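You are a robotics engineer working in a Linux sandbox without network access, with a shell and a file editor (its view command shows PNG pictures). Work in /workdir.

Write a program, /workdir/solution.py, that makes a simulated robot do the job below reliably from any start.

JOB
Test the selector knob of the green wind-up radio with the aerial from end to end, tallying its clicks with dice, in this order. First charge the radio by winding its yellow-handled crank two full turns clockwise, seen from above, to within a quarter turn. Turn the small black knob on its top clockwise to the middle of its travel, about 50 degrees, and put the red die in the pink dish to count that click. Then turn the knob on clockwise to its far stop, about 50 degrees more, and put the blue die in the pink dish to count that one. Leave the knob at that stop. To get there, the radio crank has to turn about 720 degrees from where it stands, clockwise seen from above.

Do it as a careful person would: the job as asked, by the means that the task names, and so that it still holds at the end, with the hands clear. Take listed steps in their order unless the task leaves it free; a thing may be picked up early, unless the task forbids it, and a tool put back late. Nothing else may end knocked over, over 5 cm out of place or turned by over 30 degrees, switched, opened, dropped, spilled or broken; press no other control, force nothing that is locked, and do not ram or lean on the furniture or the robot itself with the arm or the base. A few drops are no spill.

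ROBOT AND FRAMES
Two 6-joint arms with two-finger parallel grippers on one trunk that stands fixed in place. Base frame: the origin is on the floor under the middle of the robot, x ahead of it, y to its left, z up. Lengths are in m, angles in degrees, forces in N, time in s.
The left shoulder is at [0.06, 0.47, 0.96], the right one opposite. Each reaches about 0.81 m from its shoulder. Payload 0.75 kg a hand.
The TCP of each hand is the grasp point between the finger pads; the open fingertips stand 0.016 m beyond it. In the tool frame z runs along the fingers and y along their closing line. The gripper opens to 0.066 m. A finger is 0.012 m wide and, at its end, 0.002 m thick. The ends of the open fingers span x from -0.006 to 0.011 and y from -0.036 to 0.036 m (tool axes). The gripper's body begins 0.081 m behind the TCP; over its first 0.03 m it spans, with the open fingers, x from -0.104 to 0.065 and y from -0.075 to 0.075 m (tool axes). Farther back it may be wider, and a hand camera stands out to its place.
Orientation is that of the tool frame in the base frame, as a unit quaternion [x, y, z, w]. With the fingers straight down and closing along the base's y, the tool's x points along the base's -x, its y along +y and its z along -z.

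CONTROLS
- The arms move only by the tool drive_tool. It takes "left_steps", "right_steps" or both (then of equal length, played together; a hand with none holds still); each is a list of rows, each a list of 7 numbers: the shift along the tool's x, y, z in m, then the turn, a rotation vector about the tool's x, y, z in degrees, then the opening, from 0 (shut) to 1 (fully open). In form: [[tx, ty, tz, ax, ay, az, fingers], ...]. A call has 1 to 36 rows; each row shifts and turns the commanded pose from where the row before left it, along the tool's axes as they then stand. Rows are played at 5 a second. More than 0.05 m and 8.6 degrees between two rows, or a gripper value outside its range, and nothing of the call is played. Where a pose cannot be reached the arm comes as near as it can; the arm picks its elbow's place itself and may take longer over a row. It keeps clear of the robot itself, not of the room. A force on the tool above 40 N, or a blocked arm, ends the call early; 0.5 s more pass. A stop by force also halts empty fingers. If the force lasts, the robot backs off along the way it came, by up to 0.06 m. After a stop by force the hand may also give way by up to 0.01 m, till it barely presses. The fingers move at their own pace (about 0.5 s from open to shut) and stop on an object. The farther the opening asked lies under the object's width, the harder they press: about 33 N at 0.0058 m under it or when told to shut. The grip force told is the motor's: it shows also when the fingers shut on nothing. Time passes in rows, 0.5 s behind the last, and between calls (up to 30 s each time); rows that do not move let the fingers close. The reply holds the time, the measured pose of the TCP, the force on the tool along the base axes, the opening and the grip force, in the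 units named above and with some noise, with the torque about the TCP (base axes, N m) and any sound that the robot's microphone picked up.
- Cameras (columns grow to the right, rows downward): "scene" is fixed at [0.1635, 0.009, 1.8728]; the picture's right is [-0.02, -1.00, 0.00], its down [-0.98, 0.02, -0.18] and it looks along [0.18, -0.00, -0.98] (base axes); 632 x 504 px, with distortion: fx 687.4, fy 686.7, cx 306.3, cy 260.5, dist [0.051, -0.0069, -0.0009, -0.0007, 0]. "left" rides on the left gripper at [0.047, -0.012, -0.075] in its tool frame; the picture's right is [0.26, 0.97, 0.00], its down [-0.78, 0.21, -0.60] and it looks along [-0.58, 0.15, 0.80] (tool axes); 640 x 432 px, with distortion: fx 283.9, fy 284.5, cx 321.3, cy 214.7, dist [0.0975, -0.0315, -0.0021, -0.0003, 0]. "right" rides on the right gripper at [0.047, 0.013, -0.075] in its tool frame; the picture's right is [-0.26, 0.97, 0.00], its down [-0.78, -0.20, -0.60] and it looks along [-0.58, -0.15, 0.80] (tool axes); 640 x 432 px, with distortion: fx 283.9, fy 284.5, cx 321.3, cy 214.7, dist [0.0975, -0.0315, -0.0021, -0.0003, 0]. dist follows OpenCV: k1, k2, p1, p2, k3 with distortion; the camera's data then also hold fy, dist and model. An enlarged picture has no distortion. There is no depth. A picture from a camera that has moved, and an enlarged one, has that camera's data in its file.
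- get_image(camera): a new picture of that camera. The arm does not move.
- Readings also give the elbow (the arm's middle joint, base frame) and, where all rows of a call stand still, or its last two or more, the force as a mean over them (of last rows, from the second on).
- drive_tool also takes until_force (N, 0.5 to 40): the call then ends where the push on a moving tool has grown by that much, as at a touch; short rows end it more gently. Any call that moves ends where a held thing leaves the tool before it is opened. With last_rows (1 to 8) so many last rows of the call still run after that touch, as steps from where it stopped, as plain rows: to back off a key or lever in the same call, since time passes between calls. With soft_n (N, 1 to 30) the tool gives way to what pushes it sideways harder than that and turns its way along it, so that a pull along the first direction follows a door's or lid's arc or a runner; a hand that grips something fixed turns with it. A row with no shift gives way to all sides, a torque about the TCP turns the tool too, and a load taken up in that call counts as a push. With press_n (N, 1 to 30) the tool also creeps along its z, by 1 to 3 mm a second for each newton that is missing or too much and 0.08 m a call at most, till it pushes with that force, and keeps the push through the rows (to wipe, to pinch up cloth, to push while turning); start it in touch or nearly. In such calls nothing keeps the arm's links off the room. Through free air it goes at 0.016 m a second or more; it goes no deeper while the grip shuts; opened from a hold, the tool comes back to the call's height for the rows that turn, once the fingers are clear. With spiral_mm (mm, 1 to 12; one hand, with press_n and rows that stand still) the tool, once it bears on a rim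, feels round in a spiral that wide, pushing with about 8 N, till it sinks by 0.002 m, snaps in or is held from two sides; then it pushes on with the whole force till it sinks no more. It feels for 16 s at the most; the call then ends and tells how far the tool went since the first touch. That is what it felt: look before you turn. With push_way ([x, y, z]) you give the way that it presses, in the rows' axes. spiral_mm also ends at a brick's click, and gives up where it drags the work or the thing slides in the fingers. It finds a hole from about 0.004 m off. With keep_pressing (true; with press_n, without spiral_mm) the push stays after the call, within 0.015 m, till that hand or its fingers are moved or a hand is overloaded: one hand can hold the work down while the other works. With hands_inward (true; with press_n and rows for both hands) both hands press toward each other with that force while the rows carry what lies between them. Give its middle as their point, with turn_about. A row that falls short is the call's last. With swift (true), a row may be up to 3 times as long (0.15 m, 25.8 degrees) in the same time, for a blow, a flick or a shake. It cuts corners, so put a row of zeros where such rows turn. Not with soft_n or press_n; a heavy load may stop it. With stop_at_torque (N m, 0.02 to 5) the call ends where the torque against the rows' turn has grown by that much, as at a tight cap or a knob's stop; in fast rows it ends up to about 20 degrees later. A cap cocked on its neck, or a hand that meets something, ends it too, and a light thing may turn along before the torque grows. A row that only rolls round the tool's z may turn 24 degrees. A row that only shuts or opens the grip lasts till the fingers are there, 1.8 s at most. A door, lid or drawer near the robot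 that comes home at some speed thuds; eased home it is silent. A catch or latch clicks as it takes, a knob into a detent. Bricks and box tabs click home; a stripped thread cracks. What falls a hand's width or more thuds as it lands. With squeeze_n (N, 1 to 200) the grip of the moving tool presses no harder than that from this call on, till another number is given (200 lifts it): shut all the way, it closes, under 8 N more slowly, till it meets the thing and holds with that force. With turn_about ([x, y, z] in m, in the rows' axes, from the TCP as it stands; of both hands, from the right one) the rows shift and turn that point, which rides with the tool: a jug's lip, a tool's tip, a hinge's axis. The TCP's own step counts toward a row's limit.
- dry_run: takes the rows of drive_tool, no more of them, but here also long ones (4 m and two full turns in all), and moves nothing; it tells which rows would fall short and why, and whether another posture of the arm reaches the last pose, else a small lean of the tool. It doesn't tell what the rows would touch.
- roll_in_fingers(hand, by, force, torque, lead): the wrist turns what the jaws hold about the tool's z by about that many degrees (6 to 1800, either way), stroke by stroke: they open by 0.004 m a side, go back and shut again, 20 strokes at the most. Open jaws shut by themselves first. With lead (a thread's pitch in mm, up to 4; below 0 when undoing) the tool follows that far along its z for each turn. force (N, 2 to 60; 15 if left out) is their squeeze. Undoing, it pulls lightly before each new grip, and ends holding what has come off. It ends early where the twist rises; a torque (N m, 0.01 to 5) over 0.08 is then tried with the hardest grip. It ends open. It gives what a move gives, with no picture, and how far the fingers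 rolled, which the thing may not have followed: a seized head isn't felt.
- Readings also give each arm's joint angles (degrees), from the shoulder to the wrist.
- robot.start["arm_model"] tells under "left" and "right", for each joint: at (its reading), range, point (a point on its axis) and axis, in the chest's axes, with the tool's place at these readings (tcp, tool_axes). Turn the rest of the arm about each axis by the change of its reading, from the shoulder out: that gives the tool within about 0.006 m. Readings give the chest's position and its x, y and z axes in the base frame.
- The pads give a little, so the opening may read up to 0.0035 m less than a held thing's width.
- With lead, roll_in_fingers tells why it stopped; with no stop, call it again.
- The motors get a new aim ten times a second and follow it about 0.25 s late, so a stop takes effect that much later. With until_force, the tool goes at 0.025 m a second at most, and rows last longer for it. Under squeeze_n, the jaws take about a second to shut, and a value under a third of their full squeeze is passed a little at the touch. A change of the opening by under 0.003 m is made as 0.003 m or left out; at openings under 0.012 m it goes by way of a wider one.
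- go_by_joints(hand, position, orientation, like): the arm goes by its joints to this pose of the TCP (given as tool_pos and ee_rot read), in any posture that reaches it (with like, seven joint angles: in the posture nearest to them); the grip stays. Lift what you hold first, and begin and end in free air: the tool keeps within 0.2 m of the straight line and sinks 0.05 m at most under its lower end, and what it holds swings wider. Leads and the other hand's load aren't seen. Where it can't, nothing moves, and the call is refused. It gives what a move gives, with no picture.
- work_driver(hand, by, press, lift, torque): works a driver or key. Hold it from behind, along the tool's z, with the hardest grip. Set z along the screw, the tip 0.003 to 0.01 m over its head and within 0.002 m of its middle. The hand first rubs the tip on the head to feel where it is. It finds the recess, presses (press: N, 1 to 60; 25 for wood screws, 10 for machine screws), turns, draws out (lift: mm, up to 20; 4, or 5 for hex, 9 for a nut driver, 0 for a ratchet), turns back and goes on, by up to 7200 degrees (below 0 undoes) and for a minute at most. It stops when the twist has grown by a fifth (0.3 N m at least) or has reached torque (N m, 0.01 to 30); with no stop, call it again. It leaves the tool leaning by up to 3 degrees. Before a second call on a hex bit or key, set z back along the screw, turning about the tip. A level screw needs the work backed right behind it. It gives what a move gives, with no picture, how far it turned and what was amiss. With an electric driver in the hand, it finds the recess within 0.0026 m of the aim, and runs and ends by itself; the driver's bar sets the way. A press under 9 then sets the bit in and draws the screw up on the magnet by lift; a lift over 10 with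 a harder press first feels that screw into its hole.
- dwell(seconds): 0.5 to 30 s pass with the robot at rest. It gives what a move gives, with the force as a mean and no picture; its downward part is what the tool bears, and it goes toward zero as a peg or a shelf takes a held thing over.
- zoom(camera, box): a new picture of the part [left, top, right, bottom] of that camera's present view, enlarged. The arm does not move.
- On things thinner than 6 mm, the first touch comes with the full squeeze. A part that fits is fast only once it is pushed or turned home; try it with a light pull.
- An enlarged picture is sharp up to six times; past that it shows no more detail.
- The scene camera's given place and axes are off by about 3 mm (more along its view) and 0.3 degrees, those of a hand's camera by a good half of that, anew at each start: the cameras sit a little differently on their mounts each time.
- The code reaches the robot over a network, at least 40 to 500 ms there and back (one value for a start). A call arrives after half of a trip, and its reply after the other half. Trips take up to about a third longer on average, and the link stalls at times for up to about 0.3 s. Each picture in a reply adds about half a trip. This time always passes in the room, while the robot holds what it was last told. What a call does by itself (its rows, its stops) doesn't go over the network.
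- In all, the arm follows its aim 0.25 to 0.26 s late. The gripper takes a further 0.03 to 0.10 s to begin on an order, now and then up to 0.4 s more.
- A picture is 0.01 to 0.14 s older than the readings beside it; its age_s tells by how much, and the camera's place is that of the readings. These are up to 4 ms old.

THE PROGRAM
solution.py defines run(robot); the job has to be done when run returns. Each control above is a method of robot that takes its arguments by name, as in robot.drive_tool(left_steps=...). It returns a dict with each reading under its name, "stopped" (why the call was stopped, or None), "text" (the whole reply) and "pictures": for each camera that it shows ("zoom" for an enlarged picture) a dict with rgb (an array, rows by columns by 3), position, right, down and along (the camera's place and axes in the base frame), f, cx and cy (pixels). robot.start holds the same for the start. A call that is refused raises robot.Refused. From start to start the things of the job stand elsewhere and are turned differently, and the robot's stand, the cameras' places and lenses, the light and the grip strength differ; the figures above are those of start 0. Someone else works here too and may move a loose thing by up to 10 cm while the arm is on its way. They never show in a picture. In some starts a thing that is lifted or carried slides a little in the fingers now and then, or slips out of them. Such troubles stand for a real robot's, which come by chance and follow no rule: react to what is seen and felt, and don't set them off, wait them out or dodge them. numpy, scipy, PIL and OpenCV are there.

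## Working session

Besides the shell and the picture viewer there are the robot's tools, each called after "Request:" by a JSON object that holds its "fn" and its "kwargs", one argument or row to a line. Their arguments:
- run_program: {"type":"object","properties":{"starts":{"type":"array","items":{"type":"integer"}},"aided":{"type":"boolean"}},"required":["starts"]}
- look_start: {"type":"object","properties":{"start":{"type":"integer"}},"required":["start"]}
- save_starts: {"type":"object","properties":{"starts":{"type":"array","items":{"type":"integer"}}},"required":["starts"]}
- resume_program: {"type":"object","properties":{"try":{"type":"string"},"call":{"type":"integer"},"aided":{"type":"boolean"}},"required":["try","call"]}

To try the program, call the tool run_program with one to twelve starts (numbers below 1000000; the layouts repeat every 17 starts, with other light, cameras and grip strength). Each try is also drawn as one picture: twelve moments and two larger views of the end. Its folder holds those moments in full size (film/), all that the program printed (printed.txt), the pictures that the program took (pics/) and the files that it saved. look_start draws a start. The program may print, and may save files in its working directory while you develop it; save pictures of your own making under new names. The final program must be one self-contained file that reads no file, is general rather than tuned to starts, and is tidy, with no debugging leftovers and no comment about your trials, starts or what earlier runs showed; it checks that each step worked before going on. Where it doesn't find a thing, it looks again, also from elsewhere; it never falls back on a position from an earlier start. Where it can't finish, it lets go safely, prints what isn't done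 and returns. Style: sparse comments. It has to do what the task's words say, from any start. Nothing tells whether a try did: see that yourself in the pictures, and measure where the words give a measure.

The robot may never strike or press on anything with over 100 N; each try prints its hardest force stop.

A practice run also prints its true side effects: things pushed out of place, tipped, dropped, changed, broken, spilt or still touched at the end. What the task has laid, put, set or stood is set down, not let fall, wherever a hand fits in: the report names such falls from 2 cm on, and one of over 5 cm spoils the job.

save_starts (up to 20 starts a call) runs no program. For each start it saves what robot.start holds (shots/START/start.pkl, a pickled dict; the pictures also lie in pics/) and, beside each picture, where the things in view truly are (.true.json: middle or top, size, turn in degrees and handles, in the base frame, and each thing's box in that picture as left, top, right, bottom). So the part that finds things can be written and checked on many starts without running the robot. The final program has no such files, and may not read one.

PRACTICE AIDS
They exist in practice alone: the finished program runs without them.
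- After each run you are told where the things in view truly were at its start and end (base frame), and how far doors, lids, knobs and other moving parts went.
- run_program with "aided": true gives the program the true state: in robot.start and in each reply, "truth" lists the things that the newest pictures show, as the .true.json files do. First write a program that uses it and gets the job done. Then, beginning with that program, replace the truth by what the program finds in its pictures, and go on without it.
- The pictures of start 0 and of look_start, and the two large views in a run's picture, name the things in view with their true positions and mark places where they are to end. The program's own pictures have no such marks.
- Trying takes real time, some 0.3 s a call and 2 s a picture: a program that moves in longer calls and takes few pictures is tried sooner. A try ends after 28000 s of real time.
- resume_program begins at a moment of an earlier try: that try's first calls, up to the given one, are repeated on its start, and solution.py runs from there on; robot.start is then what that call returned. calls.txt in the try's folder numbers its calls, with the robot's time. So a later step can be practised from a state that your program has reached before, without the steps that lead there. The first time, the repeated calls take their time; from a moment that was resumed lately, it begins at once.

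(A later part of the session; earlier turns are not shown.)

View /workdir/dev/s.png

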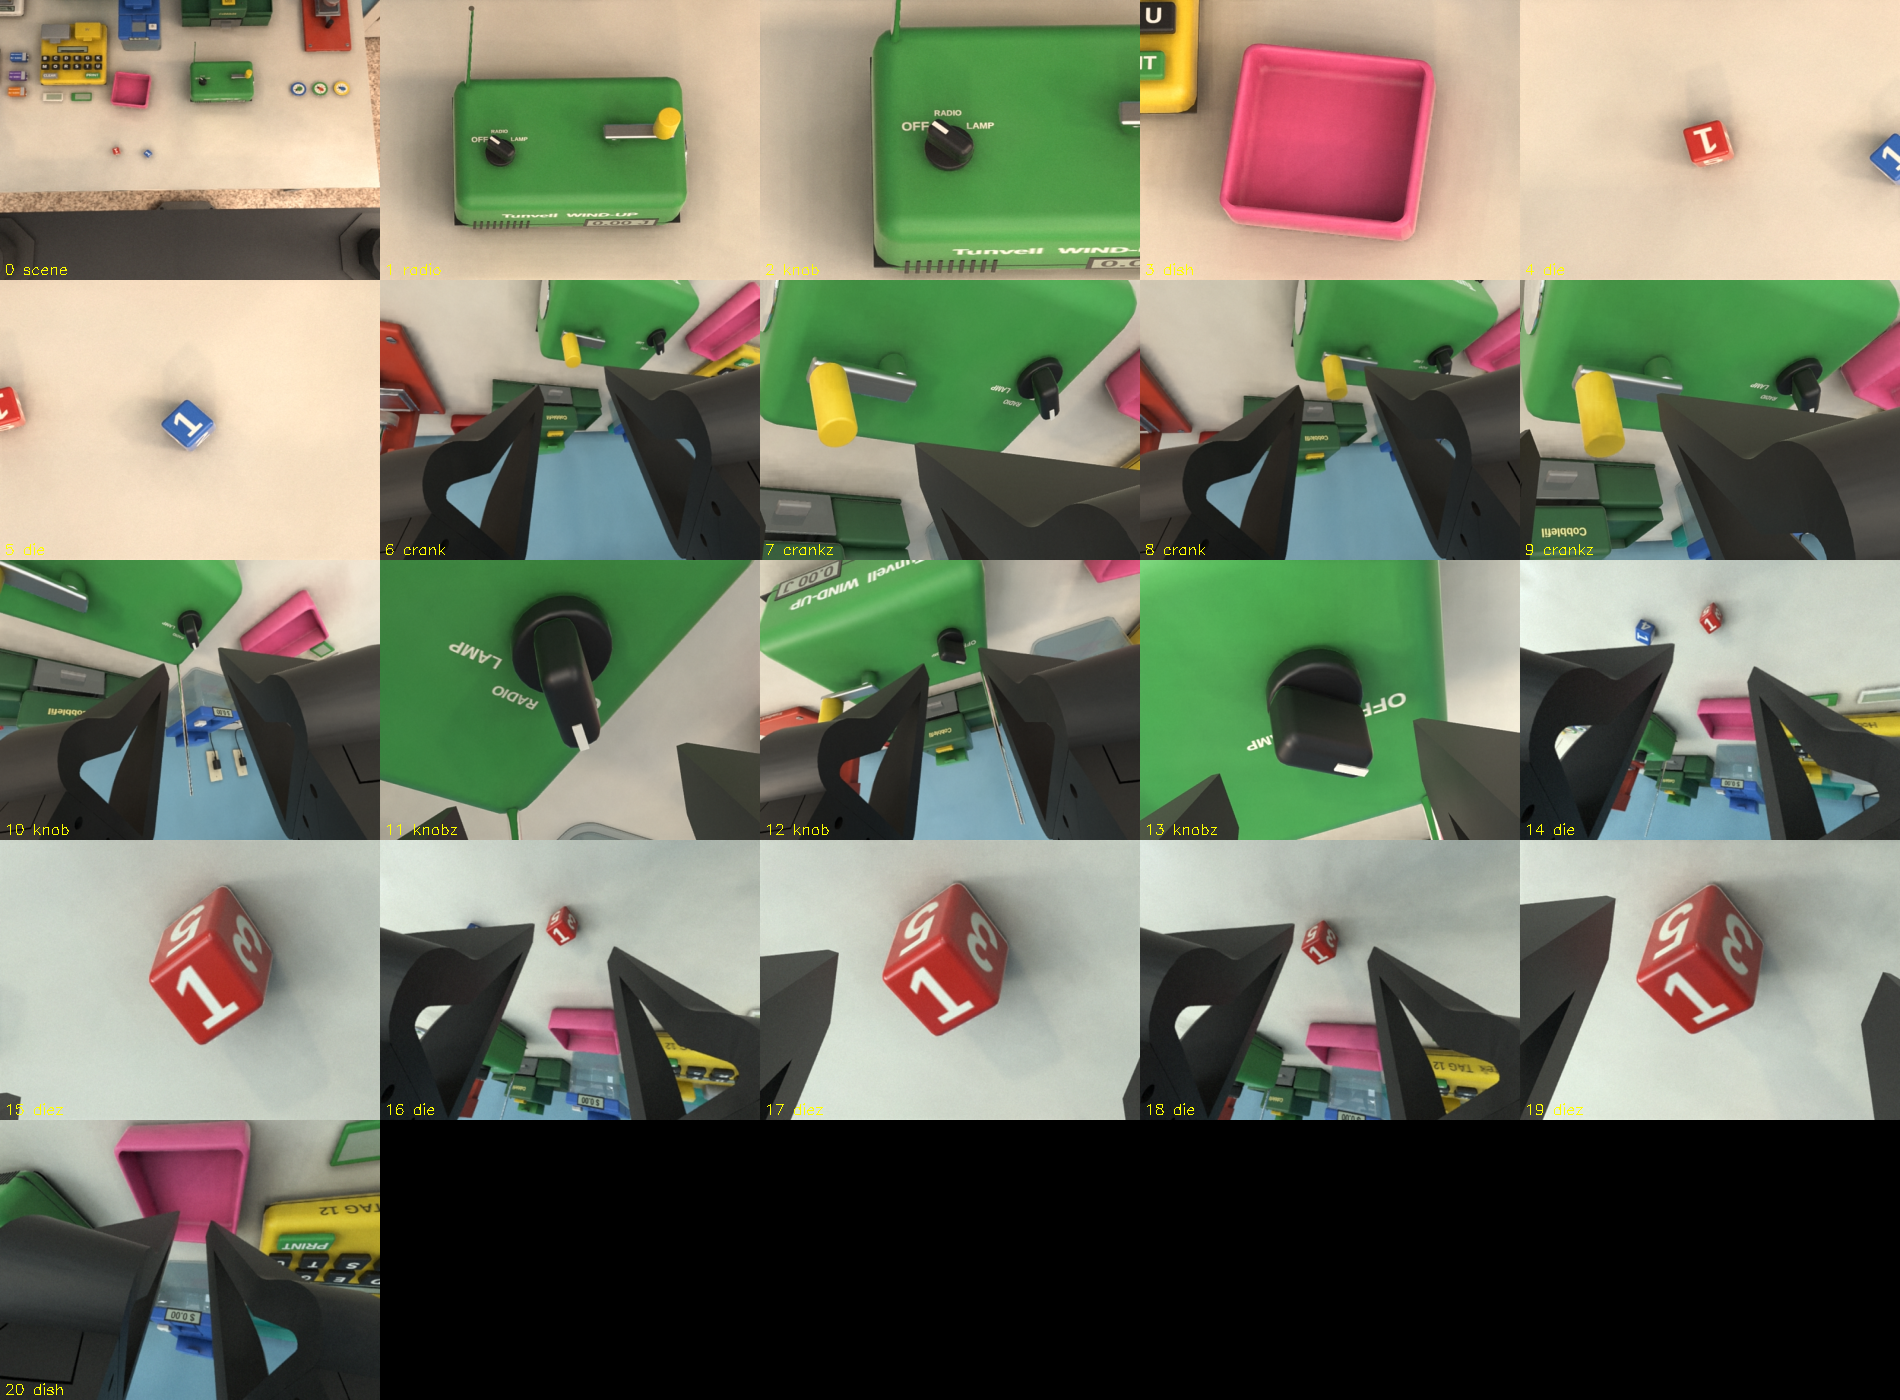

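```bash
cd /workdir; mkdir -p src; cat > src/a_head.py <<'E'
"""Wind the radio, turn its knob through both clicks and count each click with a die in the dish."""
import itertools

import cv2
import numpy as np
from scipy.ndimage import gaussian_filter1d
from scipy.spatial.transform import Rotation

UP = np.array([0.0, 0.0, 1.0])

# Sizes in m. Places on the radio are in its own frame: x to the back, y to the knob's end, z from the table.
TABLE = 0.75
BODY = np.array([0.110, 0.170, 0.070])
PIVOT = np.array([0.0, -0.030, 0.070])
CRANK = 0.035
HANDLE_RADIUS, HANDLE_FOOT, HANDLE_TOP = 0.007, 0.091, 0.115
KNOB = np.array([-0.012, 0.052, 0.070])
DISC_RADIUS, DISC_TOP = 0.011, 0.004
BLADE = np.array([0.020, 0.007, 0.019])
AERIAL = np.array([0.045, 0.075, 0.200])
KNOB_OFF, CLICK = 50.0, 50.0
DIE = 0.018
DISH = np.array([0.100, 0.100, 0.030])
DISH_FLOOR = 0.004
FINGERTIP, MAX_OPENING = 0.016, 0.066


class Failure(Exception):
    """A step that cannot be finished."""


def turn(vector):
    """Rotation matrix of a rotation vector in degrees."""
    return cv2.Rodrigues(np.radians(np.asarray(vector, float)))[0]


def turn_of(matrix):
    return Rotation.from_matrix(matrix).as_rotvec(degrees=True)


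def yaw(degrees):
    return turn([0, 0, degrees])


def heading(vector):
    return float(np.degrees(np.arctan2(vector[1], vector[0])))


def wrap(degrees, period=360.0):
    return (degrees + period / 2) % period - period / 2


def tool_axes(azimuth, pitch, lean=0.0):
    """Fingers down, closing across the azimuth, their tips pitched along it and leant to its left."""
    return yaw(azimuth) @ turn([lean, 0, 0]) @ turn([0, -pitch, 0]) @ np.diag([-1.0, 1.0, -1.0])

E
cat > src/b_shapes.py <<'E'

# ---------------------------------------------------------------- shapes

def rounded_box(size, radius, foot=0.0):
    steps = np.radians([0, 30, 60, 90])
    octant = np.unique(np.round([[np.cos(a) * np.cos(b), np.sin(a) * np.cos(b), np.sin(b)]
                                 for a in steps for b in steps], 9), axis=0)
    half = (np.asarray(size) - [0, 0, foot]) / 2
    corner = half - radius + radius * octant
    return np.vstack([corner * s for s in itertools.product((-1, 1), repeat=3)]) + UP * (half[2] + foot)


def cylinder(radius, foot, top):
    a = np.linspace(0, 2 * np.pi, 28, endpoint=False)
    return np.vstack([np.c_[radius * np.cos(a), radius * np.sin(a), np.full(a.size, z)] for z in (foot, top)])


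def placed(points, origin, degrees=0.0):
    return points @ yaw(degrees).T + origin

E
cat > src/c_fit.py <<'E'

# ---------------------------------------------------------------- pictures

class View:
    """A picture without distortion, with its camera."""

    def __init__(self, picture):
        self.position = np.array(picture["position"], float)
        self.axes = np.array([picture[k] for k in ("right", "down", "along")], float)
        self.focal = np.array([picture["f"], picture.get("fy", picture["f"])], float)
        self.centre = np.array([picture["cx"], picture["cy"]], float)
        rgb = np.ascontiguousarray(picture["rgb"])
        if "dist" in picture:
            matrix = np.vstack([np.c_[np.diag(self.focal), self.centre], [0, 0, 1]])
            rgb = cv2.undistort(rgb, matrix, np.array(picture["dist"], float))
        self.valid = cv2.erode((rgb.max(2) > 0).astype(np.uint8), np.ones((5, 5), np.uint8),
                               borderValue=0) > 0
        self.rgb = cv2.GaussianBlur(rgb.astype(np.float32), (0, 0), 0.7)
        self.size = np.array(rgb.shape[1::-1])
        self.screens = []

    def depth(self, points):
        return (points - self.position) @ self.axes[2]

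    def project(self, points):
        local = (points - self.position) @ self.axes.T
        return local[..., :2] / np.maximum(local[..., 2:], 0.005) * self.focal + self.centre

    def on_level(self, pixel, z):
        ray = np.append((np.asarray(pixel) - self.centre) / self.focal, 1.0) @ self.axes
        return self.position + ray * (z - self.position[2]) / min(ray[2], -1e-3)

    def sample(self, image, pixels):
        """Values under these pixels, and which of them lie in the picture."""
        inside = ((pixels >= 0) & (pixels <= self.size - 1)).all(-1)
        u, v = np.moveaxis(np.rint(np.clip(pixels, 0, self.size - 1)).astype(int), -1, 0)
        return image[v, u], inside & self.valid[v, u]

    def strength(self, colour):
        """A picture that is bright on things of that colour and linear across their edges."""
        r, g, b = np.moveaxis(self.rgb, 2, 0)
        return {"green": lambda: g - (r + b) / 2, "yellow": lambda: r - b, "red": lambda: r - (g + b) / 2,
                "blue": lambda: b - r, "pink": lambda: (2 * r + b) / 3 - g, "black": lambda: -g}[colour]()


def outline(pixels):
    """Vertex numbers, edge vectors and outward normals of the convex hull."""
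    order = cv2.convexHull(pixels.astype(np.float32), returnPoints=False)[:, 0]
    edges = pixels[np.roll(order, -1)] - pixels[order]
    normals = np.c_[edges[:, 1], -edges[:, 0]] / (np.linalg.norm(edges, axis=1)[:, None] + 1e-9)
    return order, edges, normals


def covered(pixels, hull_pixels, margin):
    order, _, normals = outline(hull_pixels)
    return (pixels @ normals.T - (hull_pixels[order] * normals).sum(1)).max(1) < margin


def find_edges(view, parts, pixels, name, reach):
    """Look across a part's predicted outline for its true edge."""
    points, colour, hidden_by, count = parts[name]
    order, edges, normals = outline(pixels[name])
    ends = np.cumsum(np.linalg.norm(edges, axis=1))
    along = (np.arange(count) + 0.5) * ends[-1] / count
    k = np.searchsorted(ends, along)
    share = 1 - (ends[k] - along) / np.diff(ends, prepend=0)[k]
    weights = np.zeros((count, len(points)))
    weights[np.arange(count), order[k]] = 1 - share
    weights[np.arange(count), np.roll(order, -1)[k]] = share
    spots, normals = weights @ pixels[name], normals[k]
    scale = view.focal[0] / max(view.depth(points.mean(0)), 0.03)
    span = int(np.clip(reach * scale, 3, 90)) + 2
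    keep = view.sample(view.valid, spots + 3 * normals)[1] & view.sample(view.valid, spots - 3 * normals)[1]
    for other in hidden_by:
        keep &= ~covered(spots, pixels[other], 0.0003 * scale)
    for screen in view.screens:
        keep &= ~covered(spots, screen, 0.002 * scale)
    steps = np.arange(-span, span + 1)
    grid = spots[:, None] + steps[:, None] * normals[:, None]
    image = view.strength(colour)
    tangents = np.c_[-normals[:, 1], normals[:, 0]][:, None]
    profile = np.mean([cv2.remap(image, (grid + s * tangents).astype(np.float32), None, cv2.INTER_LINEAR,
                                 borderMode=cv2.BORDER_REPLICATE) for s in (-1.5, 0, 1.5)], axis=0)
    drop = -gaussian_filter1d(profile, 1.0, axis=1, order=1) * view.sample(view.valid, grid)[1]
    score = (drop * np.exp(-0.5 * (steps / span) ** 2))[:, 2:-2]
    best = score.argmax(1) + 2
    before, peak, after = (drop[np.arange(count), best + s] for s in (-1, 0, 1))
    shift = np.clip((after - before) / (2 * np.maximum(2 * peak - before - after, 1e-6)), -0.5, 0.5)
    found = keep & (peak > 2.0) & (peak >= before) & (peak >= after)
    target = spots + (steps[best] + shift)[:, None] * normals
    return weights[found], normals[found], target[found], scale, keep.sum()


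def fit(view, build, guess, spread, reaches):
    """Fit a model's outlines to a picture.

    build(state) gives convex parts; the values named in spread are free, with that prior deviation.
    Returns the state and, for each part, the share of its visible outline that lies on an edge.
    """
    names = list(spread)

    def state_at(x):
        return {**guess, **{n: guess[n] + v * spread[n] for n, v in zip(names, x)}}

    def shown(x):
        parts = build(state_at(x))
        return parts, {name: view.project(part[0]) for name, part in parts.items()}

    def misses(x):
        pixels = shown(x)[1]
        return {name: ((weights @ pixels[name] - target) * normals).sum(1) / scale
                for name, (weights, normals, target, scale, _) in edges.items()}

    def stacked(x):
        return np.concatenate(list(misses(x).values()))

    x = np.zeros(len(names))
    for reach in reaches:
        parts, pixels = shown(x)
        edges = {name: find_edges(view, parts, pixels, name, reach) for name in parts if parts[name][3]}
        grain = np.concatenate([np.full(len(e[0]), max(0.0003, 0.5 / e[3])) for e in edges.values()])
        miss = stacked(x)
        slope = np.array([(stacked(x + 0.01 * e) - miss) / 0.01 for e in np.eye(len(x))]).T
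        step = np.zeros(len(x))
        for soft in np.geomspace(reach, reach / 8, 6):
            weight = 1 / (1 + ((miss + slope @ step) / np.maximum(soft, grain)) ** 2) / (3 * grain) ** 2
            normal = slope.T @ (slope * weight[:, None]) + np.eye(len(x))
            step = np.linalg.solve(normal, -slope.T @ (weight * miss) - x)
        x = x + step
    support = {name: (np.abs(miss) < max(0.0008, 1.2 / edges[name][3])).sum()
               / max(edges[name][4], 0.3 * parts[name][3]) for name, miss in misses(x).items()}
    return state_at(x), support

E
cat > dev/dims.py <<'E'
import pickle,sys,json
exec(''.join(open(f'src/{f}.py').read() for f in('a_head','b_shapes','c_fit')))
np.set_printoptions(precision=4, suppress=True, linewidth=160)
def draw(view,parts,w=470):
    im=view.rgb.clip(0,255).astype(np.uint8)[:,:,::-1].copy()
    for n,p in parts.items():
        px=view.project(p[0]); o=outline(px)[0]
        cv2.polylines(im,[np.int32(px[o]*16)],True,(255,255,0),1,cv2.LINE_AA,4)
    return cv2.resize(im,(w,int(w*.75)),interpolation=cv2.INTER_AREA)
def sheet(ims,cols=4):
    ims=list(ims)
    while len(ims)%cols: ims.append(ims[0]*0)
    cv2.imwrite('dev/s.png',np.vstack([np.hstack(ims[i:i+cols]) for i in range(0,len(ims),cols)]))
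def finger(side,w):
    return np.array([[x*hx,side*(w/2+y),z] for hx,t,z in((.006,.002,.016),(.03,.026,-.04)) for x in(-1,1) for y in(0,t)])
D0=dict(bx=.11,by=.17,bz=.07,br=.012,bf=.004,hr=.007,hf=.091,ht=.115,dr=.011,dt=.004,ll=.02,lw=.007,lt=.019,lr=.0025)
def radio(s):
    o=np.array([s['x'],s['y'],s['z']]); T=turn([s['rx'],s['ry'],s['rz']])
    at=lambda p:(p-PIVOT)@T.T+PIVOT+o
    return {'body':(at(rounded_box([s['bx'],s['by'],s['bz']],s['br'],s['bf'])),'green',['handle','blade'],80),
      'handle':(at(cylinder(s['hr'],s['hf'],s['ht'])+[0,-.065,0]),'yellow',[],40),
      'disc':(at(cylinder(s['dr'],0,s['dt'])+KNOB),'black',['blade'],30),
      'blade':(at(placed(rounded_box([s['ll'],s['lw'],s['lt']],s['lr']),KNOB,s['knob'])),'black',['disc'],30)}
if __name__=='__main__':
  from scipy.optimize import least_squares
  views=[]
  for st in (0,6,13):
    L=pickle.load(open(f'runs/005_start{st}/log.pkl','rb'))
    piv=np.array([t for t in L['start']['truth'] if t['name']=='radio crank'][0]['pivot'])-PIVOT
    for x in L['pics']:
        if x['tag'] in('radio','crank','crankz','knobz') or x['tag']=='knob':
            v=View(x['p']); hand=x['cam']!='scene'
            if hand:
                P=np.array(x['r']['right_tool_pos']); R=Rotation.from_quat(x['r']['right_ee_rot']).as_matrix()
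                v.screens=[v.project(finger(k,x['r']['right_gripper_width'])@R.T+P) for k in(-1,1)]
            g=dict(D0,x=piv[0],y=piv[1],z=piv[2],rx=0,ry=0,rz=0,knob=50)
            if hand and x['tag'].endswith('z'): g=last
            sp=dict(x=.01,y=.01,z=.01,rx=3,ry=3,rz=3) if hand else dict(x=.005,y=.005,z=.005,rz=.3,rx=.3,ry=.3)
            s,q=fit(v,radio,g,sp,[.02,.015,.01,.006,.003,.002] if not x['tag'].endswith('z') else [.003,.002]); last=s
            views.append([v,s,sp,st,x['tag'],piv])
  D=dict(D0)
  for it in range(3):
    A=0;b=0
    names=list(D0)
    for w in views:
        v,s,sp=w[:3]; s=dict(s,**D); s,q=fit(v,radio,s,sp,[.002,.0015]); w[1]=s
        parts=radio(s); px={n:v.project(p[0]) for n,p in parts.items()}
        E={n:find_edges(v,parts,px,n,.002) for n in parts}
        def res(s):
            pp=radio(s); return np.concatenate([((E[n][0]@v.project(pp[n][0])-E[n][2])*E[n][1]).sum(1)/E[n][3] for n in E])
        r0=res(s); al=names+list(sp); sc=[.002]*len(names)+list(sp.values())
        J=np.array([(res(dict(s,**{n:s[n]+.01*c}))-r0)/.01 for n,c in zip(al,sc)]).T
        W=1/(1+(r0/.0005)**2)/.0005**2
        H=J.T@(J*W[:,None]); g=J.T@(W*r0); k=len(names); H[k:,k:]+=np.eye(len(sp))
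        Hi=np.linalg.inv(H[k:,k:]); A=A+H[:k,:k]-H[:k,k:]@Hi@H[k:,:k]; b=b+g[:k]-H[:k,k:]@Hi@g[k:]
    d=-np.linalg.solve(A+np.eye(k),b)*.002
    D={n:D[n]+x for n,x in zip(names,d)}; print({n:round(x*1000,1) for n,x in D.items()})
  ims=[]
  for v,s,sp,st,tag,piv in views:
    s,q=fit(v,radio,dict(s,**D),sp,[.002,.0015])
    print(st,tag,np.round((np.array([s['x'],s['y'],s['z']])-piv)*1000,1),np.round([s['rx'],s['ry'],s['rz']],1),{n:round(float(x),2) for n,x in q.items()})
    if st==6 or tag=='radio': ims.append(draw(v,radio(s)))
  sheet(ims)
E
python3 dev/dims.py
```

```text
{'bx': np.float64(109.8), 'by': np.float64(169.6), 'bz': np.float64(69.3), 'br': np.float64(11.9), 'bf': np.float64(3.5), 'hr': np.float64(7.5), 'hf': np.float64(88.7), 'ht': np.float64(113.9), 'dr': np.float64(10.8), 'dt': np.float64(4.3), 'll': np.float64(20.5), 'lw': np.float64(7.7), 'lt': np.float64(18.3), 'lr': np.float64(1.2)}
{'bx': np.float64(109.6), 'by': np.float64(169.4), 'bz': np.float64(69.1), 'br': np.float64(11.9), 'bf': np.float64(3.4), 'hr': np.float64(7.8), 'hf': np.float64(87.6), 'ht': np.float64(113.4), 'dr': np.float64(10.7), 'dt': np.float64(4.2), 'll': np.float64(21.3), 'lw': np.float64(8.3), 'lt': np.float64(19.4), 'lr': np.float64(2.2)}
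{'bx': np.float64(109.5), 'by': np.float64(169.2), 'bz': np.float64(69.1), 'br': np.float64(11.8), 'bf': np.float64(3.1), 'hr': np.float64(7.9), 'hf': np.float64(87.1), 'ht': np.float64(113.4), 'dr': np.float64(10.7), 'dt': np.float64(4.3), 'll': np.float64(21.6), 'lw': np.float64(8.4), 'lt': np.float64(19.8), 'lr': np.float64(2.6)}
0 radio [-2.2  1.   0.1] [-0.1  0.4 -0.3] {'body': 0.81, 'handle': 0.95, 'disc': 1.0, 'blade': 0.67}
0 knob [-2.4  1.1  1.4] [ 0.1  0.3 -0.1] {'body': 0.92, 'handle': 0.0, 'disc': 0.95, 'blade': 0.78}
0 crank [-1.7 -1.7 -8.1] [-2.4  1.1  1.2] {'body': 0.88, 'handle': 0.95, 'disc': 1.0, 'blade': 1.0}
0 crankz [-2.3 -2.3 -7. ] [-2.6  1.   0.9] {'body': 0.62, 'handle': 0.97, 'disc': 1.0, 'blade': 0.67}
0 crank [-0.8  0.4 -6.8] [-2.3  1.2  1.3] {'body': 0.77, 'handle': 0.97, 'disc': 0.0, 'blade': 0.0}
0 crankz [-1.5 -0.1 -6.4] [-2.4  1.   1.2] {'body': 0.42, 'handle': 0.97, 'disc': 0.22, 'blade': 0.0}
0 knob [ 2.1 -0.4 -3.4] [-2.6  1.   1.4] {'body': 0.88, 'handle': 0.08, 'disc': 0.96, 'blade': 0.85}
0 knobz [ 2.3 -0.5 -3. ] [-2.4  0.9  1.8] {'body': 0.33, 'handle': 0.0, 'disc': 1.0, 'blade': 0.92}
0 knob [14.8 -3.8  1. ] [-3.1 -0.2  4.1] {'body': 0.33, 'handle': 0.0, 'disc': 1.0, 'blade': 0.82}
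0 knobz [ 7.8 -4.4  2.3] [-2.6 -0.   0.4] {'body': 0.33, 'handle': 0.0, 'disc': 1.0, 'blade': 1.0}
6 radio [-1.9 -1.7  2.4] [ 0.1 -0.  -0.2] {'body': 0.6, 'handle': 0.82, 'disc': 0.95, 'blade': 0.94}
6 knob [-1.5  0.1  3.1] [-0.1  0.  -0.1] {'body': 0.76, 'handle': 0.79, 'disc': 0.52, 'blade': 1.0}
6 crank [3.2 5.7 5.8] [-0.7 -2.   1.8] {'body': 0.74, 'handle': 0.93, 'disc': 1.0, 'blade': 0.0}
6 crankz [3.  5.8 6.1] [-0.7 -2.1  1.8] {'body': 0.75, 'handle': 0.95, 'disc': 1.0, 'blade': 0.0}
6 crank [1.5 5.8 5.1] [-0.7 -1.9  1.9] {'body': 0.64, 'handle': 0.95, 'disc': 0.0, 'blade': 0.0}
6 crankz [1.2 5.7 5.7] [-0.5 -2.1  1.8] {'body': 0.54, 'handle': 0.97, 'disc': 0.0, 'blade': 0.0}
6 knob [5.6 8.1 5.7] [-0.2 -2.2  1.9] {'body': 0.96, 'handle': 0.83, 'disc': 1.0, 'blade': 0.92}
6 knobz [6.1 8.  6.3] [-0.2 -1.5  2.6] {'body': 0.17, 'handle': 0.0, 'disc': 1.0, 'blade': 0.92}
6 knob [6.1 7.9 4.8] [-0.1 -0.9  2.7] {'body': 0.86, 'handle': 0.0, 'disc': 1.0, 'blade': 0.92}
6 knobz [5.9 8.1 5.7] [-0.2 -0.9  2.9] {'body': 0.25, 'handle': 0.0, 'disc': 1.0, 'blade': 0.92}
13 radio [-2.2 -3.   3.2] [ 0.  -0.1  0.1] {'body': 0.9, 'handle': 1.0, 'disc': 0.95, 'blade': 0.44}
13 knob [-2.1 -2.8  3.5] [-0.  -0.1  0. ] {'body': 0.97, 'handle': 0.0, 'disc': 0.95, 'blade': 0.67}
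13 crank [ 1.3 -0.3  4.8] [ 3.   2.7 -2.9] {'body': 0.79, 'handle': 0.95, 'disc': 1.0, 'blade': 0.0}
13 crankz [ 0.3 -1.1  6.1] [ 2.8  2.5 -3.3] {'body': 0.42, 'handle': 0.97, 'disc': 1.0, 'blade': 0.0}
13 crank [ 3.3 -3.5  4.8] [ 3.1  2.6 -3.5] {'body': 0.55, 'handle': 0.97, 'disc': 0.0, 'blade': 0.0}
13 crankz [ 2.9 -3.9  5.2] [ 2.6  2.4 -3.5] {'body': 0.46, 'handle': 1.0, 'disc': 0.0, 'blade': 0.0}
13 knob [-1.9 -1.2  0.1] [ 2.9  3.2 -2.5] {'body': 0.83, 'handle': 0.0, 'disc': 0.96, 'blade': 0.85}
13 knobz [-0.8 -1.3  0.9] [ 2.8  3.5 -1.5] {'body': 0.21, 'handle': 0.0, 'disc': 1.0, 'blade': 0.92}
13 knob [-4.1 -6.3 -6.4] [ 2.6  3.5 -2.4] {'body': 0.96, 'handle': 0.88, 'disc': 1.0, 'blade': 0.82}
13 knobz [-4.4 -6.1 -5.6] [ 2.6  3.5 -2.3] {'body': 0.46, 'handle': 0.0, 'disc': 0.87, 'blade': 1.0}
```

View /workdir/dev/s.png

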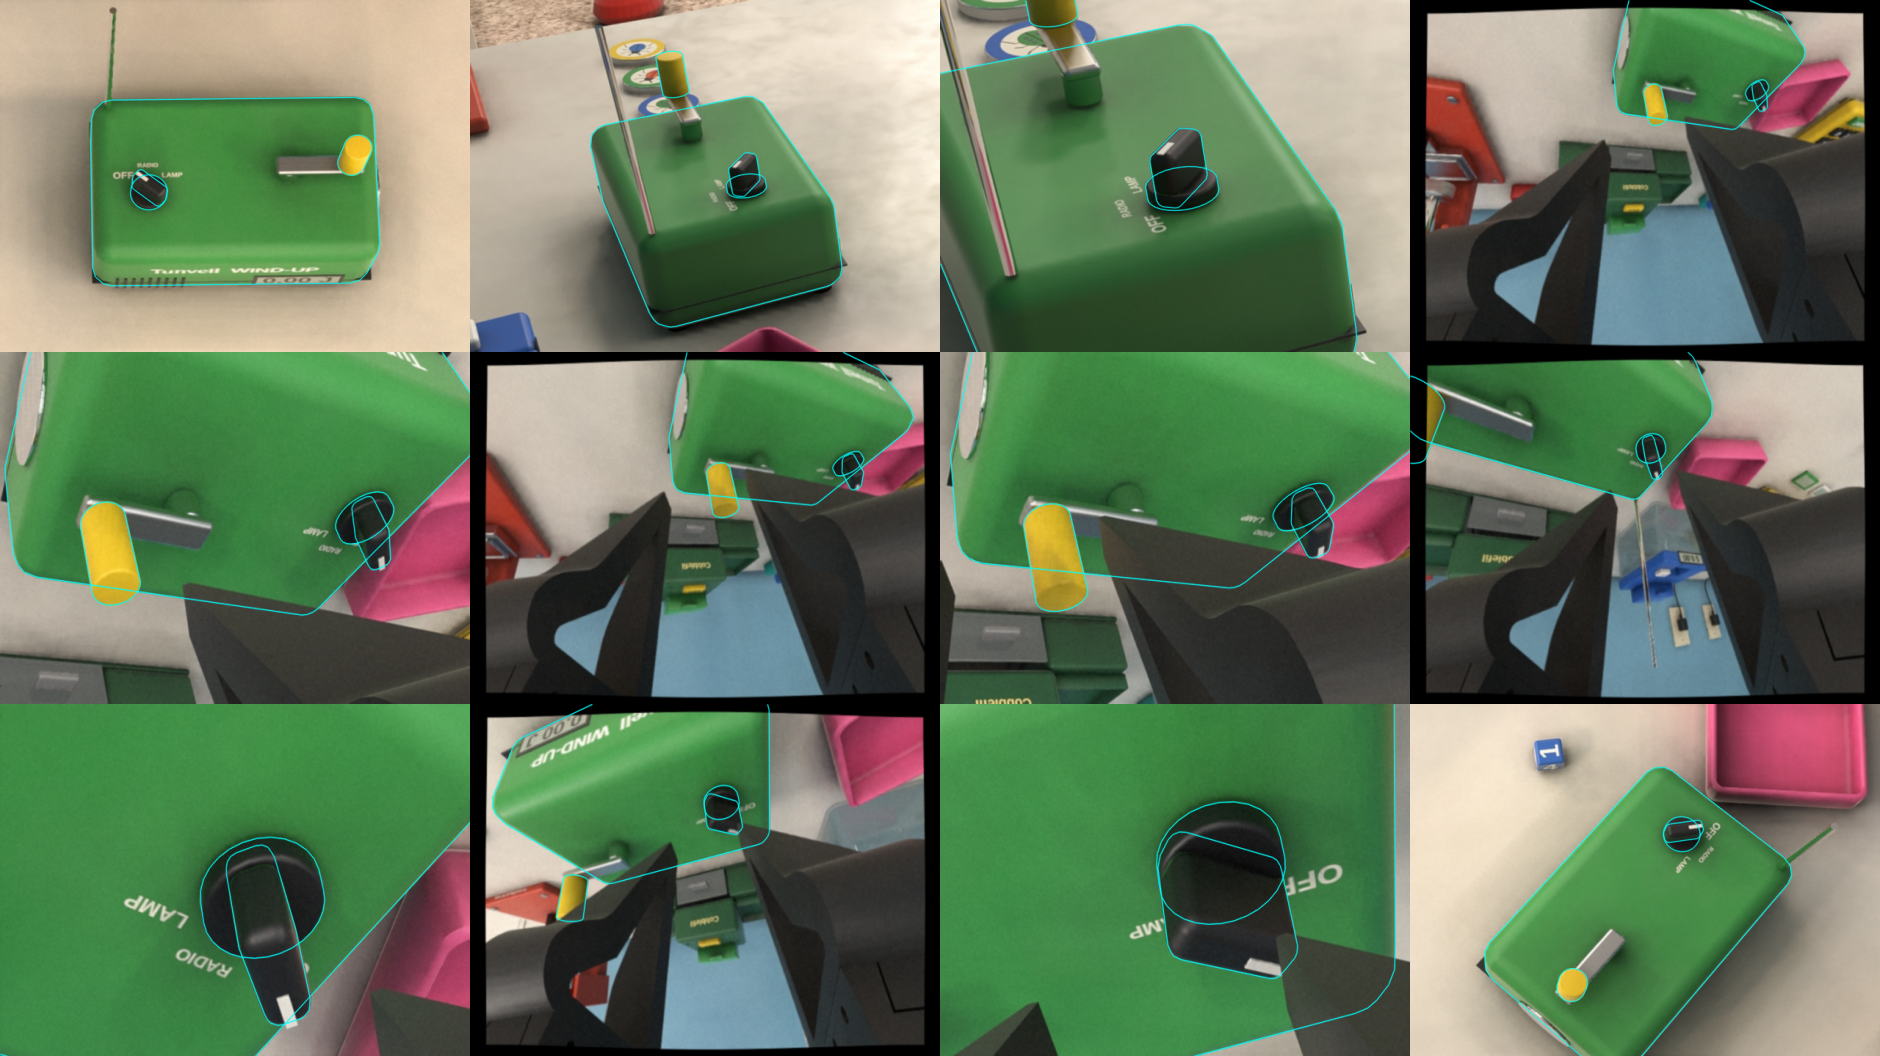

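```bash
cd /workdir; cat > dev/dims2.py <<'E'
import sys; sys.path.insert(0,'dev')
from dims import *
def joint(views,build,D0,sc=.002,its=4,reach=.002):
  D=dict(D0); names=list(D0); k=len(names)
  for it in range(its):
    A=0;b=0
    for w in views:
        v,s,sp=w[:3]; s=dict(s,**D); s,q=fit(v,build,s,sp,[reach,.0015]); w[1]=s
        parts=build(s); px={n:v.project(p[0]) for n,p in parts.items()}
        E={n:find_edges(v,parts,px,n,reach) for n in parts if parts[n][3]}
        def res(s):
            pp=build(s); return np.concatenate([((E[n][0]@v.project(pp[n][0])-E[n][2])*E[n][1]).sum(1)/E[n][3] for n in E])
        r0=res(s); al=names+list(sp); scs=[sc]*k+list(sp.values())
        J=np.array([(res(dict(s,**{n:s[n]+.01*c}))-r0)/.01 for n,c in zip(al,scs)]).T
        W=1/(1+(r0/.0004)**2)/.0004**2
        H=J.T@(J*W[:,None]); g=J.T@(W*r0); H[k:,k:]+=np.eye(len(sp))
        g[k:]+=np.array([(s[n]-w[3][n])/sp[n] for n in sp])
        Hi=np.linalg.inv(H[k:,k:]); A=A+H[:k,:k]-H[:k,k:]@Hi@H[k:,:k]; b=b+g[:k]-H[:k,k:]@Hi@g[k:]
    d=-np.linalg.solve(A+np.eye(k),b+np.array([(D[n]-D0[n])/sc for n in names]))*sc
    D={n:D[n]+x for n,x in zip(names,d)}
  print({n:round(float(x)*1000,2) for n,x in D.items()})
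  return D
def fingers(s):
    out={}
    for k in(-1,1):
        w=s['w']/2
        tip=[[x,k*(w+y),s['z0']] for x in(s['a0'],s['a1']) for y in(s['y0'],s['y0']+s['t0'])]
        far=[[x,k*(w+y),-.014] for x in(s['b0'],s['b1']) for y in(s['y1'],s['t1'])]
        cap=[[x,k*(w+y),z] for x in(-.022,.024) for y in(-.003,.02) for z in(-.008,-.02)]
        f=lambda p:(np.array(p)+[s['x'],s['y'],s['z']])@s['R'].T+s['P']
        out[f'f{k}']=(f(tip+far),'black',[f'c{k}'],90); out[f'c{k}']=(f(cap),'black',[],0)
    return out
if __name__=='__main__':
  F0=dict(z0=.016,a0=-.005,a1=.005,y0=0.,t0=.001,b0=-.017,b1=.017,y1=.001,t1=.015)
  views=[]
  def add(p,r,H,tag):
    v=View(p); g=dict(F0,x=0.,y=0.,z=0.,w=r[H+'_gripper_width'],P=np.array(r[H+'_tool_pos']),R=Rotation.from_quat(r[H+'_ee_rot']).as_matrix())
    sp=dict(x=.002,y=.002,z=.002)
    s,q=fit(v,fingers,g,sp,[.006,.004,.002]); views.append([v,s,sp,g,tag,H])
  for st in range(17):
    d=pickle.load(open(f'shots/{st}/start.pkl','rb'))
    for H in('left','right'): add(d['pictures'][H],d,H,f's{st}')
  for st in (0,6,13):
    L=pickle.load(open(f'runs/005_start{st}/log.pkl','rb'))
    for x in L['pics']:
        if x['cam']!='scene' and not x['tag'].endswith('z'): add(x['p'],x['r'],x['cam'],f'r{st}')
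  D=joint(views,fingers,F0,its=6)
  ims=[];O=[]
  for i,(v,s,sp,g,tag,H) in enumerate(views):
    s,q=fit(v,fingers,dict(g,**D),sp,[.006,.004,.002,.001]); o=np.array([s['x'],s['y'],s['z']])*1000; O.append(o)
    if tag[0]=='r' or tag in('s0','s6','s13'): print(tag,H,s['w'],np.round(o,1),np.round(list(q.values()),2),np.round((v.position-s['P'])@s['R'],4))
    if i%14==0: v.rgb=v.rgb[60:330,140:500]; v.centre-=[140,60]; ims.append(draw(v,fingers(s)))
  print(np.mean(O[:34],0),np.std(O[:34],0))
  sheet(ims[:4])
E
python3 dev/dims2.py
```

```text
{'z0': 16.27, 'a0': -2.74, 'a1': 7.18, 'y0': 0.15, 't0': 1.58, 'b0': -14.2, 'b1': 13.55, 'y1': 3.47, 't1': 14.32}
s0 left 0.066 [ 2.4  0.9 -1.6] [0.41 1.  ] [ 0.0468 -0.012  -0.076 ]
s0 right 0.066 [-0.8  1.7  3.2] [0.96 0.48] [ 0.0463  0.0127 -0.0753]
s6 left 0.066 [ 0.2  0.9 -0.1] [0.52 1.  ] [ 0.047  -0.0121 -0.0763]
s6 right 0.066 [-3.5  0.1  1. ] [0.96 0.48] [ 0.0458  0.0128 -0.0757]
s13 left 0.066 [ 0.  -0.4 -2. ] [0.52 0.93] [ 0.0467 -0.012  -0.0763]
s13 right 0.066 [-1.3  0.1  1.1] [0.96 0.52] [ 0.0462  0.013  -0.0757]
r0 right 0.0399 [-0.1  3.4  1. ] [0.63 0.  ] [ 0.0453  0.0134 -0.0748]
r0 right 0.0399 [-0.3  3.   0.9] [0.74 0.  ] [ 0.0456  0.0128 -0.0746]
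r0 right 0.033 [-0.7  2.7  0.5] [0.7 0. ] [ 0.0454  0.0128 -0.0755]
r0 right 0.033 [-0.1  2.6  0.7] [0.67 0.  ] [ 0.0461  0.0131 -0.0757]
r0 left 0.0459 [1.9 0.9 0.4] [0.   0.81] [ 0.0472 -0.0124 -0.0755]
r0 left 0.0459 [1.7 1.1 0.3] [0.   0.89] [ 0.0466 -0.012  -0.0749]
r0 left 0.0459 [2.1 1.7 0.2] [0.   0.89] [ 0.0471 -0.0117 -0.0756]
r0 left 0.0182 [0.9 1.2 0.1] [0.   0.63] [ 0.046  -0.0118 -0.0751]
r6 right 0.04 [-2.6  1.3 -0.8] [0.74 0.  ] [ 0.0449  0.013  -0.0748]
r6 right 0.04 [-2.5  1.3 -0.7] [0.81 0.  ] [ 0.0459  0.0132 -0.0748]
r6 right 0.033 [-2.5  0.8 -0.9] [0.78 0.  ] [ 0.046   0.0129 -0.0755]
r6 right 0.033 [-2.4  1.  -0.8] [0.78 0.  ] [ 0.0458  0.0133 -0.075 ]
r6 left 0.046 [0.5 0.4 0.1] [0.   0.85] [ 0.0471 -0.0121 -0.0752]
r6 left 0.046 [0.5 0.3 0.2] [0.   0.85] [ 0.0469 -0.012  -0.0748]
r6 left 0.046 [0.6 0.8 0. ] [0.   0.85] [ 0.0471 -0.0116 -0.0751]
r6 left 0.018 [ 0.   0.3 -0.1] [0.   0.63] [ 0.0467 -0.0125 -0.076 ]
r13 right 0.04 [-0.8  1.2 -0. ] [0.48 0.  ] [ 0.0458  0.0134 -0.0755]
r13 right 0.04 [-0.6  0.7  0. ] [0.81 0.  ] [ 0.0463  0.0129 -0.0749]
r13 right 0.033 [-1.1  1.2 -0.1] [0.74 0.  ] [ 0.0457  0.0135 -0.0752]
r13 right 0.033 [-0.8  0.7 -0.1] [0.78 0.  ] [ 0.0462  0.0132 -0.0755]
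r13 left 0.046 [-0.8 -0.4 -0.2] [0.   0.85] [ 0.0466 -0.0124 -0.0759]
r13 left 0.046 [-0.5 -0.3 -0.1] [0.   0.85] [ 0.047  -0.0123 -0.0756]
r13 left 0.046 [-0.3 -0.1 -0.1] [0.   0.85] [ 0.0471 -0.012  -0.0756]
r13 left 0.018 [-0.7 -0.4 -0.3] [0.   0.52] [ 0.047  -0.0121 -0.0759]
[ 0.4412  0.6996 -0.1086] [1.35   0.9319 1.3856]
```

View /workdir/dev/s.png

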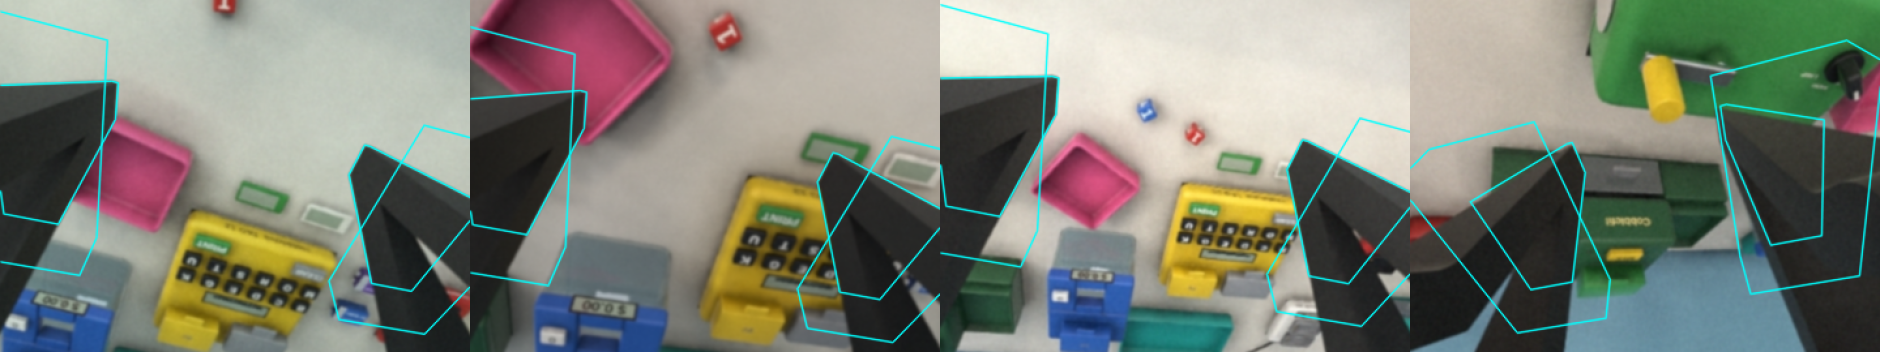

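```bash
cd /workdir; cat > dev/dims3.py <<'E'
import sys; sys.path.insert(0,'dev')
from dims2 import *
def fingers(s,sep=True):
    out={}
    for k in(-1,1):
        w=s['w']/2; G=lambda n:s[n+('m' if k<0 and SEP else '')]
        tip=[[x,k*(w+y),G('z0')] for x in(G('a0'),G('a1')) for y in(G('y0'),G('y0')+G('t0'))]
        far=[[x,k*(w+y),-.014] for x in(G('b0'),G('b1')) for y in(G('y1'),G('t1'))]
        f=lambda p:(np.array(p)+[s['x'],s['y'],s['z']])@s['R'].T+s['P']
        out[f'f{k}']=(f(tip+far),'black',[f'c{k}'],70); out[f'c{k}']=(f(far),'black',[],0)
    return out
for SEP in (True,False):
  F0=dict(z0=.016,a0=-.004,a1=.006,y0=0.,t0=.0015,b0=-.015,b1=.015,y1=.002,t1=.0145)
  if SEP: F0.update({n+'m':v for n,v in F0.items()})
  views=[]
  def add(p,r,H,tag):
    v=View(p); g=dict(F0,x=0.,y=0.,z=0.,w=r[H+'_gripper_width'],P=np.array(r[H+'_tool_pos']),R=Rotation.from_quat(r[H+'_ee_rot']).as_matrix())
    sp=dict(x=.002,y=.002,z=.002)
    s,q=fit(v,fingers,g,sp,[.006,.004,.002]); views.append([v,s,sp,g,tag,H])
  for st in range(17):
    d=pickle.load(open(f'shots/{st}/start.pkl','rb'))
    for H in('left','right'): add(d['pictures'][H],d,H,f's{st}')
  for st in (0,6,13):
    L=pickle.load(open(f'runs/005_start{st}/log.pkl','rb'))
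    for x in L['pics']:
        if x['cam']!='scene' and not x['tag'].endswith('z'): add(x['p'],x['r'],x['cam'],f'r{st}')
  D=joint(views,fingers,F0,its=6)
  O=[]
  for i,(v,s,sp,g,tag,H) in enumerate(views):
    s,q=fit(v,fingers,dict(g,**D),sp,[.006,.004,.002,.001]); o=np.array([s['x'],s['y'],s['z']])*1000; O.append(o)
    if not SEP and (tag in('r0','r6','s0','s6')): print(tag,H,s['w'],np.round(o,1),np.round(list(q.values()),2))
  O=np.array(O); print('left',O[0:34:2].mean(0),O[0:34:2].std(0),'right',O[1:34:2].mean(0),O[1:34:2].std(0))
E
python3 dev/dims3.py
```

```text
{'z0': 14.32, 'a0': -1.78, 'a1': 7.97, 'y0': 0.19, 't0': 1.95, 'b0': -11.98, 'b1': 13.39, 'y1': 3.02, 't1': 15.36, 'z0m': 17.04, 'a0m': -3.14, 'a1m': 6.8, 'y0m': -0.47, 't0m': 2.04, 'b0m': -14.03, 'b1m': 12.92, 'y1m': 2.5, 't1m': 15.51}
left [ 0.8916 -0.1758 -0.0104] [1.3201 0.8291 1.623 ] right [ 0.1957  0.1583 -0.4158] [1.1593 1.0773 1.2281]
{'z0': 15.84, 'a0': -2.5, 'a1': 7.35, 'y0': -0.09, 't0': 2.03, 'b0': -13.11, 'b1': 13.18, 'y1': 2.83, 't1': 15.52}
s0 left 0.066 [ 2.5  0.8 -1.8] [0.74 1.  ]
s0 right 0.066 [-0.7  1.8  3.1] [1.   0.98]
s6 left 0.066 [ 0.4  0.7 -0.2] [1.   0.98]
s6 right 0.066 [-3.5  0.1  0.8] [1. 1.]
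r0 right 0.0399 [-1.5  2.5  2.8] [0.7 1. ]
r0 right 0.0399 [-1.2  2.1  2.9] [0.79 0.88]
r0 right 0.033 [-1.4  2.   2.1] [0.91 0.88]
r0 right 0.033 [-0.7  2.   2.1] [0.98 0.88]
r0 left 0.0459 [ 2.8  0.2 -1.6] [1.   0.98]
r0 left 0.0459 [ 2.3  0.6 -1.1] [1.   0.98]
r0 left 0.0459 [ 2.9  1.  -1.7] [1. 1.]
r0 left 0.0182 [ 1.2  1.2 -0.3] [0.54 0.95]
r6 right 0.04 [-4.3  0.2  1.1] [0.84 1.  ]
r6 right 0.04 [-3.5  0.5  1. ] [0.91 0.98]
r6 right 0.033 [-3.3  0.3  0.2] [0.93 0.7 ]
r6 right 0.033 [-3.2  0.3  0.4] [0.88 0.65]
r6 left 0.046 [0.4 0.6 0.6] [0.98 0.88]
r6 left 0.046 [0.2 0.6 1. ] [1. 1.]
r6 left 0.046 [0.4 1.1 0.7] [1. 1.]
r6 left 0.018 [ 0.1  0.3 -0.5] [0.35 1.  ]
left [ 1.0654  0.5738 -0.5335] [1.3145 0.8227 1.6298] right [-0.0394  0.8718  0.0393] [1.1657 1.0892 1.2355]
```

```bash
cd /workdir; cat > dev/dims4.py <<'E'
import sys; sys.path.insert(0,'dev')
from dims2 import *
def die(s):
    T=turn([s['rx'],s['ry'],s['rz']])
    return {'die':((placed(rounded_box([s['d']]*3,s['dr']),[0,0,-.009],s['yaw']))@T.T+[s['x'],s['y'],s['z']],s['c'],[],60)}
def dish(s):
    T=turn([s['rx'],s['ry'],s['rz']])
    p=rounded_box([s['w'],s['w'],s['h']],s['r'])
    return {'dish':((placed(p,[0,0,-.015],s['yaw']))@T.T+[s['x'],s['y'],s['z']],'pink',[],100)}
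V=[];W=[]
for st in (0,6,13):
    L=pickle.load(open(f'runs/005_start{st}/log.pkl','rb')); T=L['start']['truth']
    dice=[t for t in T if t['name']=='number die']; dsh=[t for t in T if t['name']=='sweet dish'][0]; i=0
    for x in L['pics']:
        v=View(x['p']); hand=x['cam']!='scene'
        sp=dict(x=.01,y=.01,z=.01,rx=3,ry=3,rz=3) if hand else dict(x=.004,y=.004,z=.002,rz=.3,rx=.3,ry=.3)
        if hand:
            H=x['cam'];P=np.array(x['r'][H+'_tool_pos']); R=Rotation.from_quat(x['r'][H+'_ee_rot']).as_matrix()
            v.screens=[v.project(finger(k,x['r'][H+'_gripper_width'])@R.T+P) for k in(-1,1)]
        if x['tag']=='diez' or x['tag']=='die' and not hand:
            t=max(dice,key=lambda t:t['centre'][1]) if hand else dice[i]; c='red' if t is dice[0] else 'blue'; i+=not hand
            g=dict(zip('xyz',t['centre']),yaw=t['yaw'],rx=0,ry=0,rz=0,d=.018,dr=.0015,c=c)
            s,q=fit(v,die,g,sp,[.015,.015,.008,.004,.002]); V.append([v,s,sp,g,st,x['tag']])
        if x['tag']=='dish':
            g=dict(zip('xyz',dsh['centre']),yaw=dsh['yaw'],rx=0,ry=0,rz=0,w=.1,h=.03,r=.005)
            s,q=fit(v,dish,g,sp,[.02,.015,.008,.004,.002]); W.append([v,s,sp,g,st,x['tag']])
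ims=[]
for VV,b,D0 in((V,die,dict(dr=.0015)),(W,dish,dict(w=.1,h=.03,r=.005))):
  D=joint(VV,b,D0)
  for v,s,sp,g,st,tag in VV:
    s,q=fit(v,b,dict(s,**D),sp,[.002,.001]); print(st,tag,np.round([(s[k]-g[k])*1000 for k in'xyz'],1),np.round([s['r'+k] for k in'xyz'],1),np.round(list(q.values()),2))
    if b is dish or st==6 and len(ims)<2 or st==13 and tag=='diez' and len(ims)<4: ims.append(draw(v,b(s),380))
sheet(ims,5)
E
python3 dev/dims4.py
```

```text
{'dr': 2.25}
0 die [-0.9  1.4 -0.9] [ 0.1 -0.1 -0. ] [0.83]
0 die [-1.1  1.6 -1.4] [-0.  -0.2 -0. ] [0.72]
0 diez [-0.2  4.7 -0.3] [ 3.2 -3.2 -6.9] [0.95]
0 diez [-3.7  1.6 -0.4] [ 2.8 -2.8 -7.3] [0.98]
0 diez [-4.5  0.5 -0.4] [ 2.8 -2.5 -7.5] [1.]
6 die [-1.3 -3.6  0.6] [ 0. -0. -0.] [0.92]
6 die [-1.9 -4.   0.1] [ 0. -0. -0.] [1.]
6 diez [0.4 1.5 0.3] [-0.5  0.3  1.4] [0.93]
6 diez [1.1 2.8 0.5] [-0.5  0.3  1.7] [0.98]
6 diez [1.5 3.5 0.3] [-0.5  0.4  1.8] [0.98]
13 die [-2.9 -2.4 -0.5] [ 0.1 -0.1 -0. ] [0.82]
13 die [-2.6 -2.6 -0.5] [ 0.1 -0.1  0. ] [0.75]
13 diez [ -0.2 -11.6   2. ] [ 2.  -5.1 -4.1] [0.95]
13 diez [ -6.8 -11.6   1.3] [ 2.3 -4.2 -4.5] [0.97]
13 diez [ -9.4 -11.5   1. ] [ 2.4 -3.9 -4.8] [0.95]
{'w': 99.73, 'h': 35.55, 'r': 6.96}
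0 dish [-2.5  0.5  1.9] [-0.1 -0.1  0.3] [0.94]
0 dish [-2.3 -0.  -3.6] [ 3.  -1.5 -5.9] [0.95]
6 dish [-2.1 -5.2 -2.9] [ 0.4  0.5 -0.4] [0.93]
6 dish [ 1.7  1.7 -3. ] [-0.6  0.1  1.2] [0.96]
13 dish [-2.1 -2.5  0.2] [ 0.   0.  -0.1] [0.74]
13 dish [ -2.9 -11.5   1.9] [ 2.3 -3.4 -4.2] [0.92]
```

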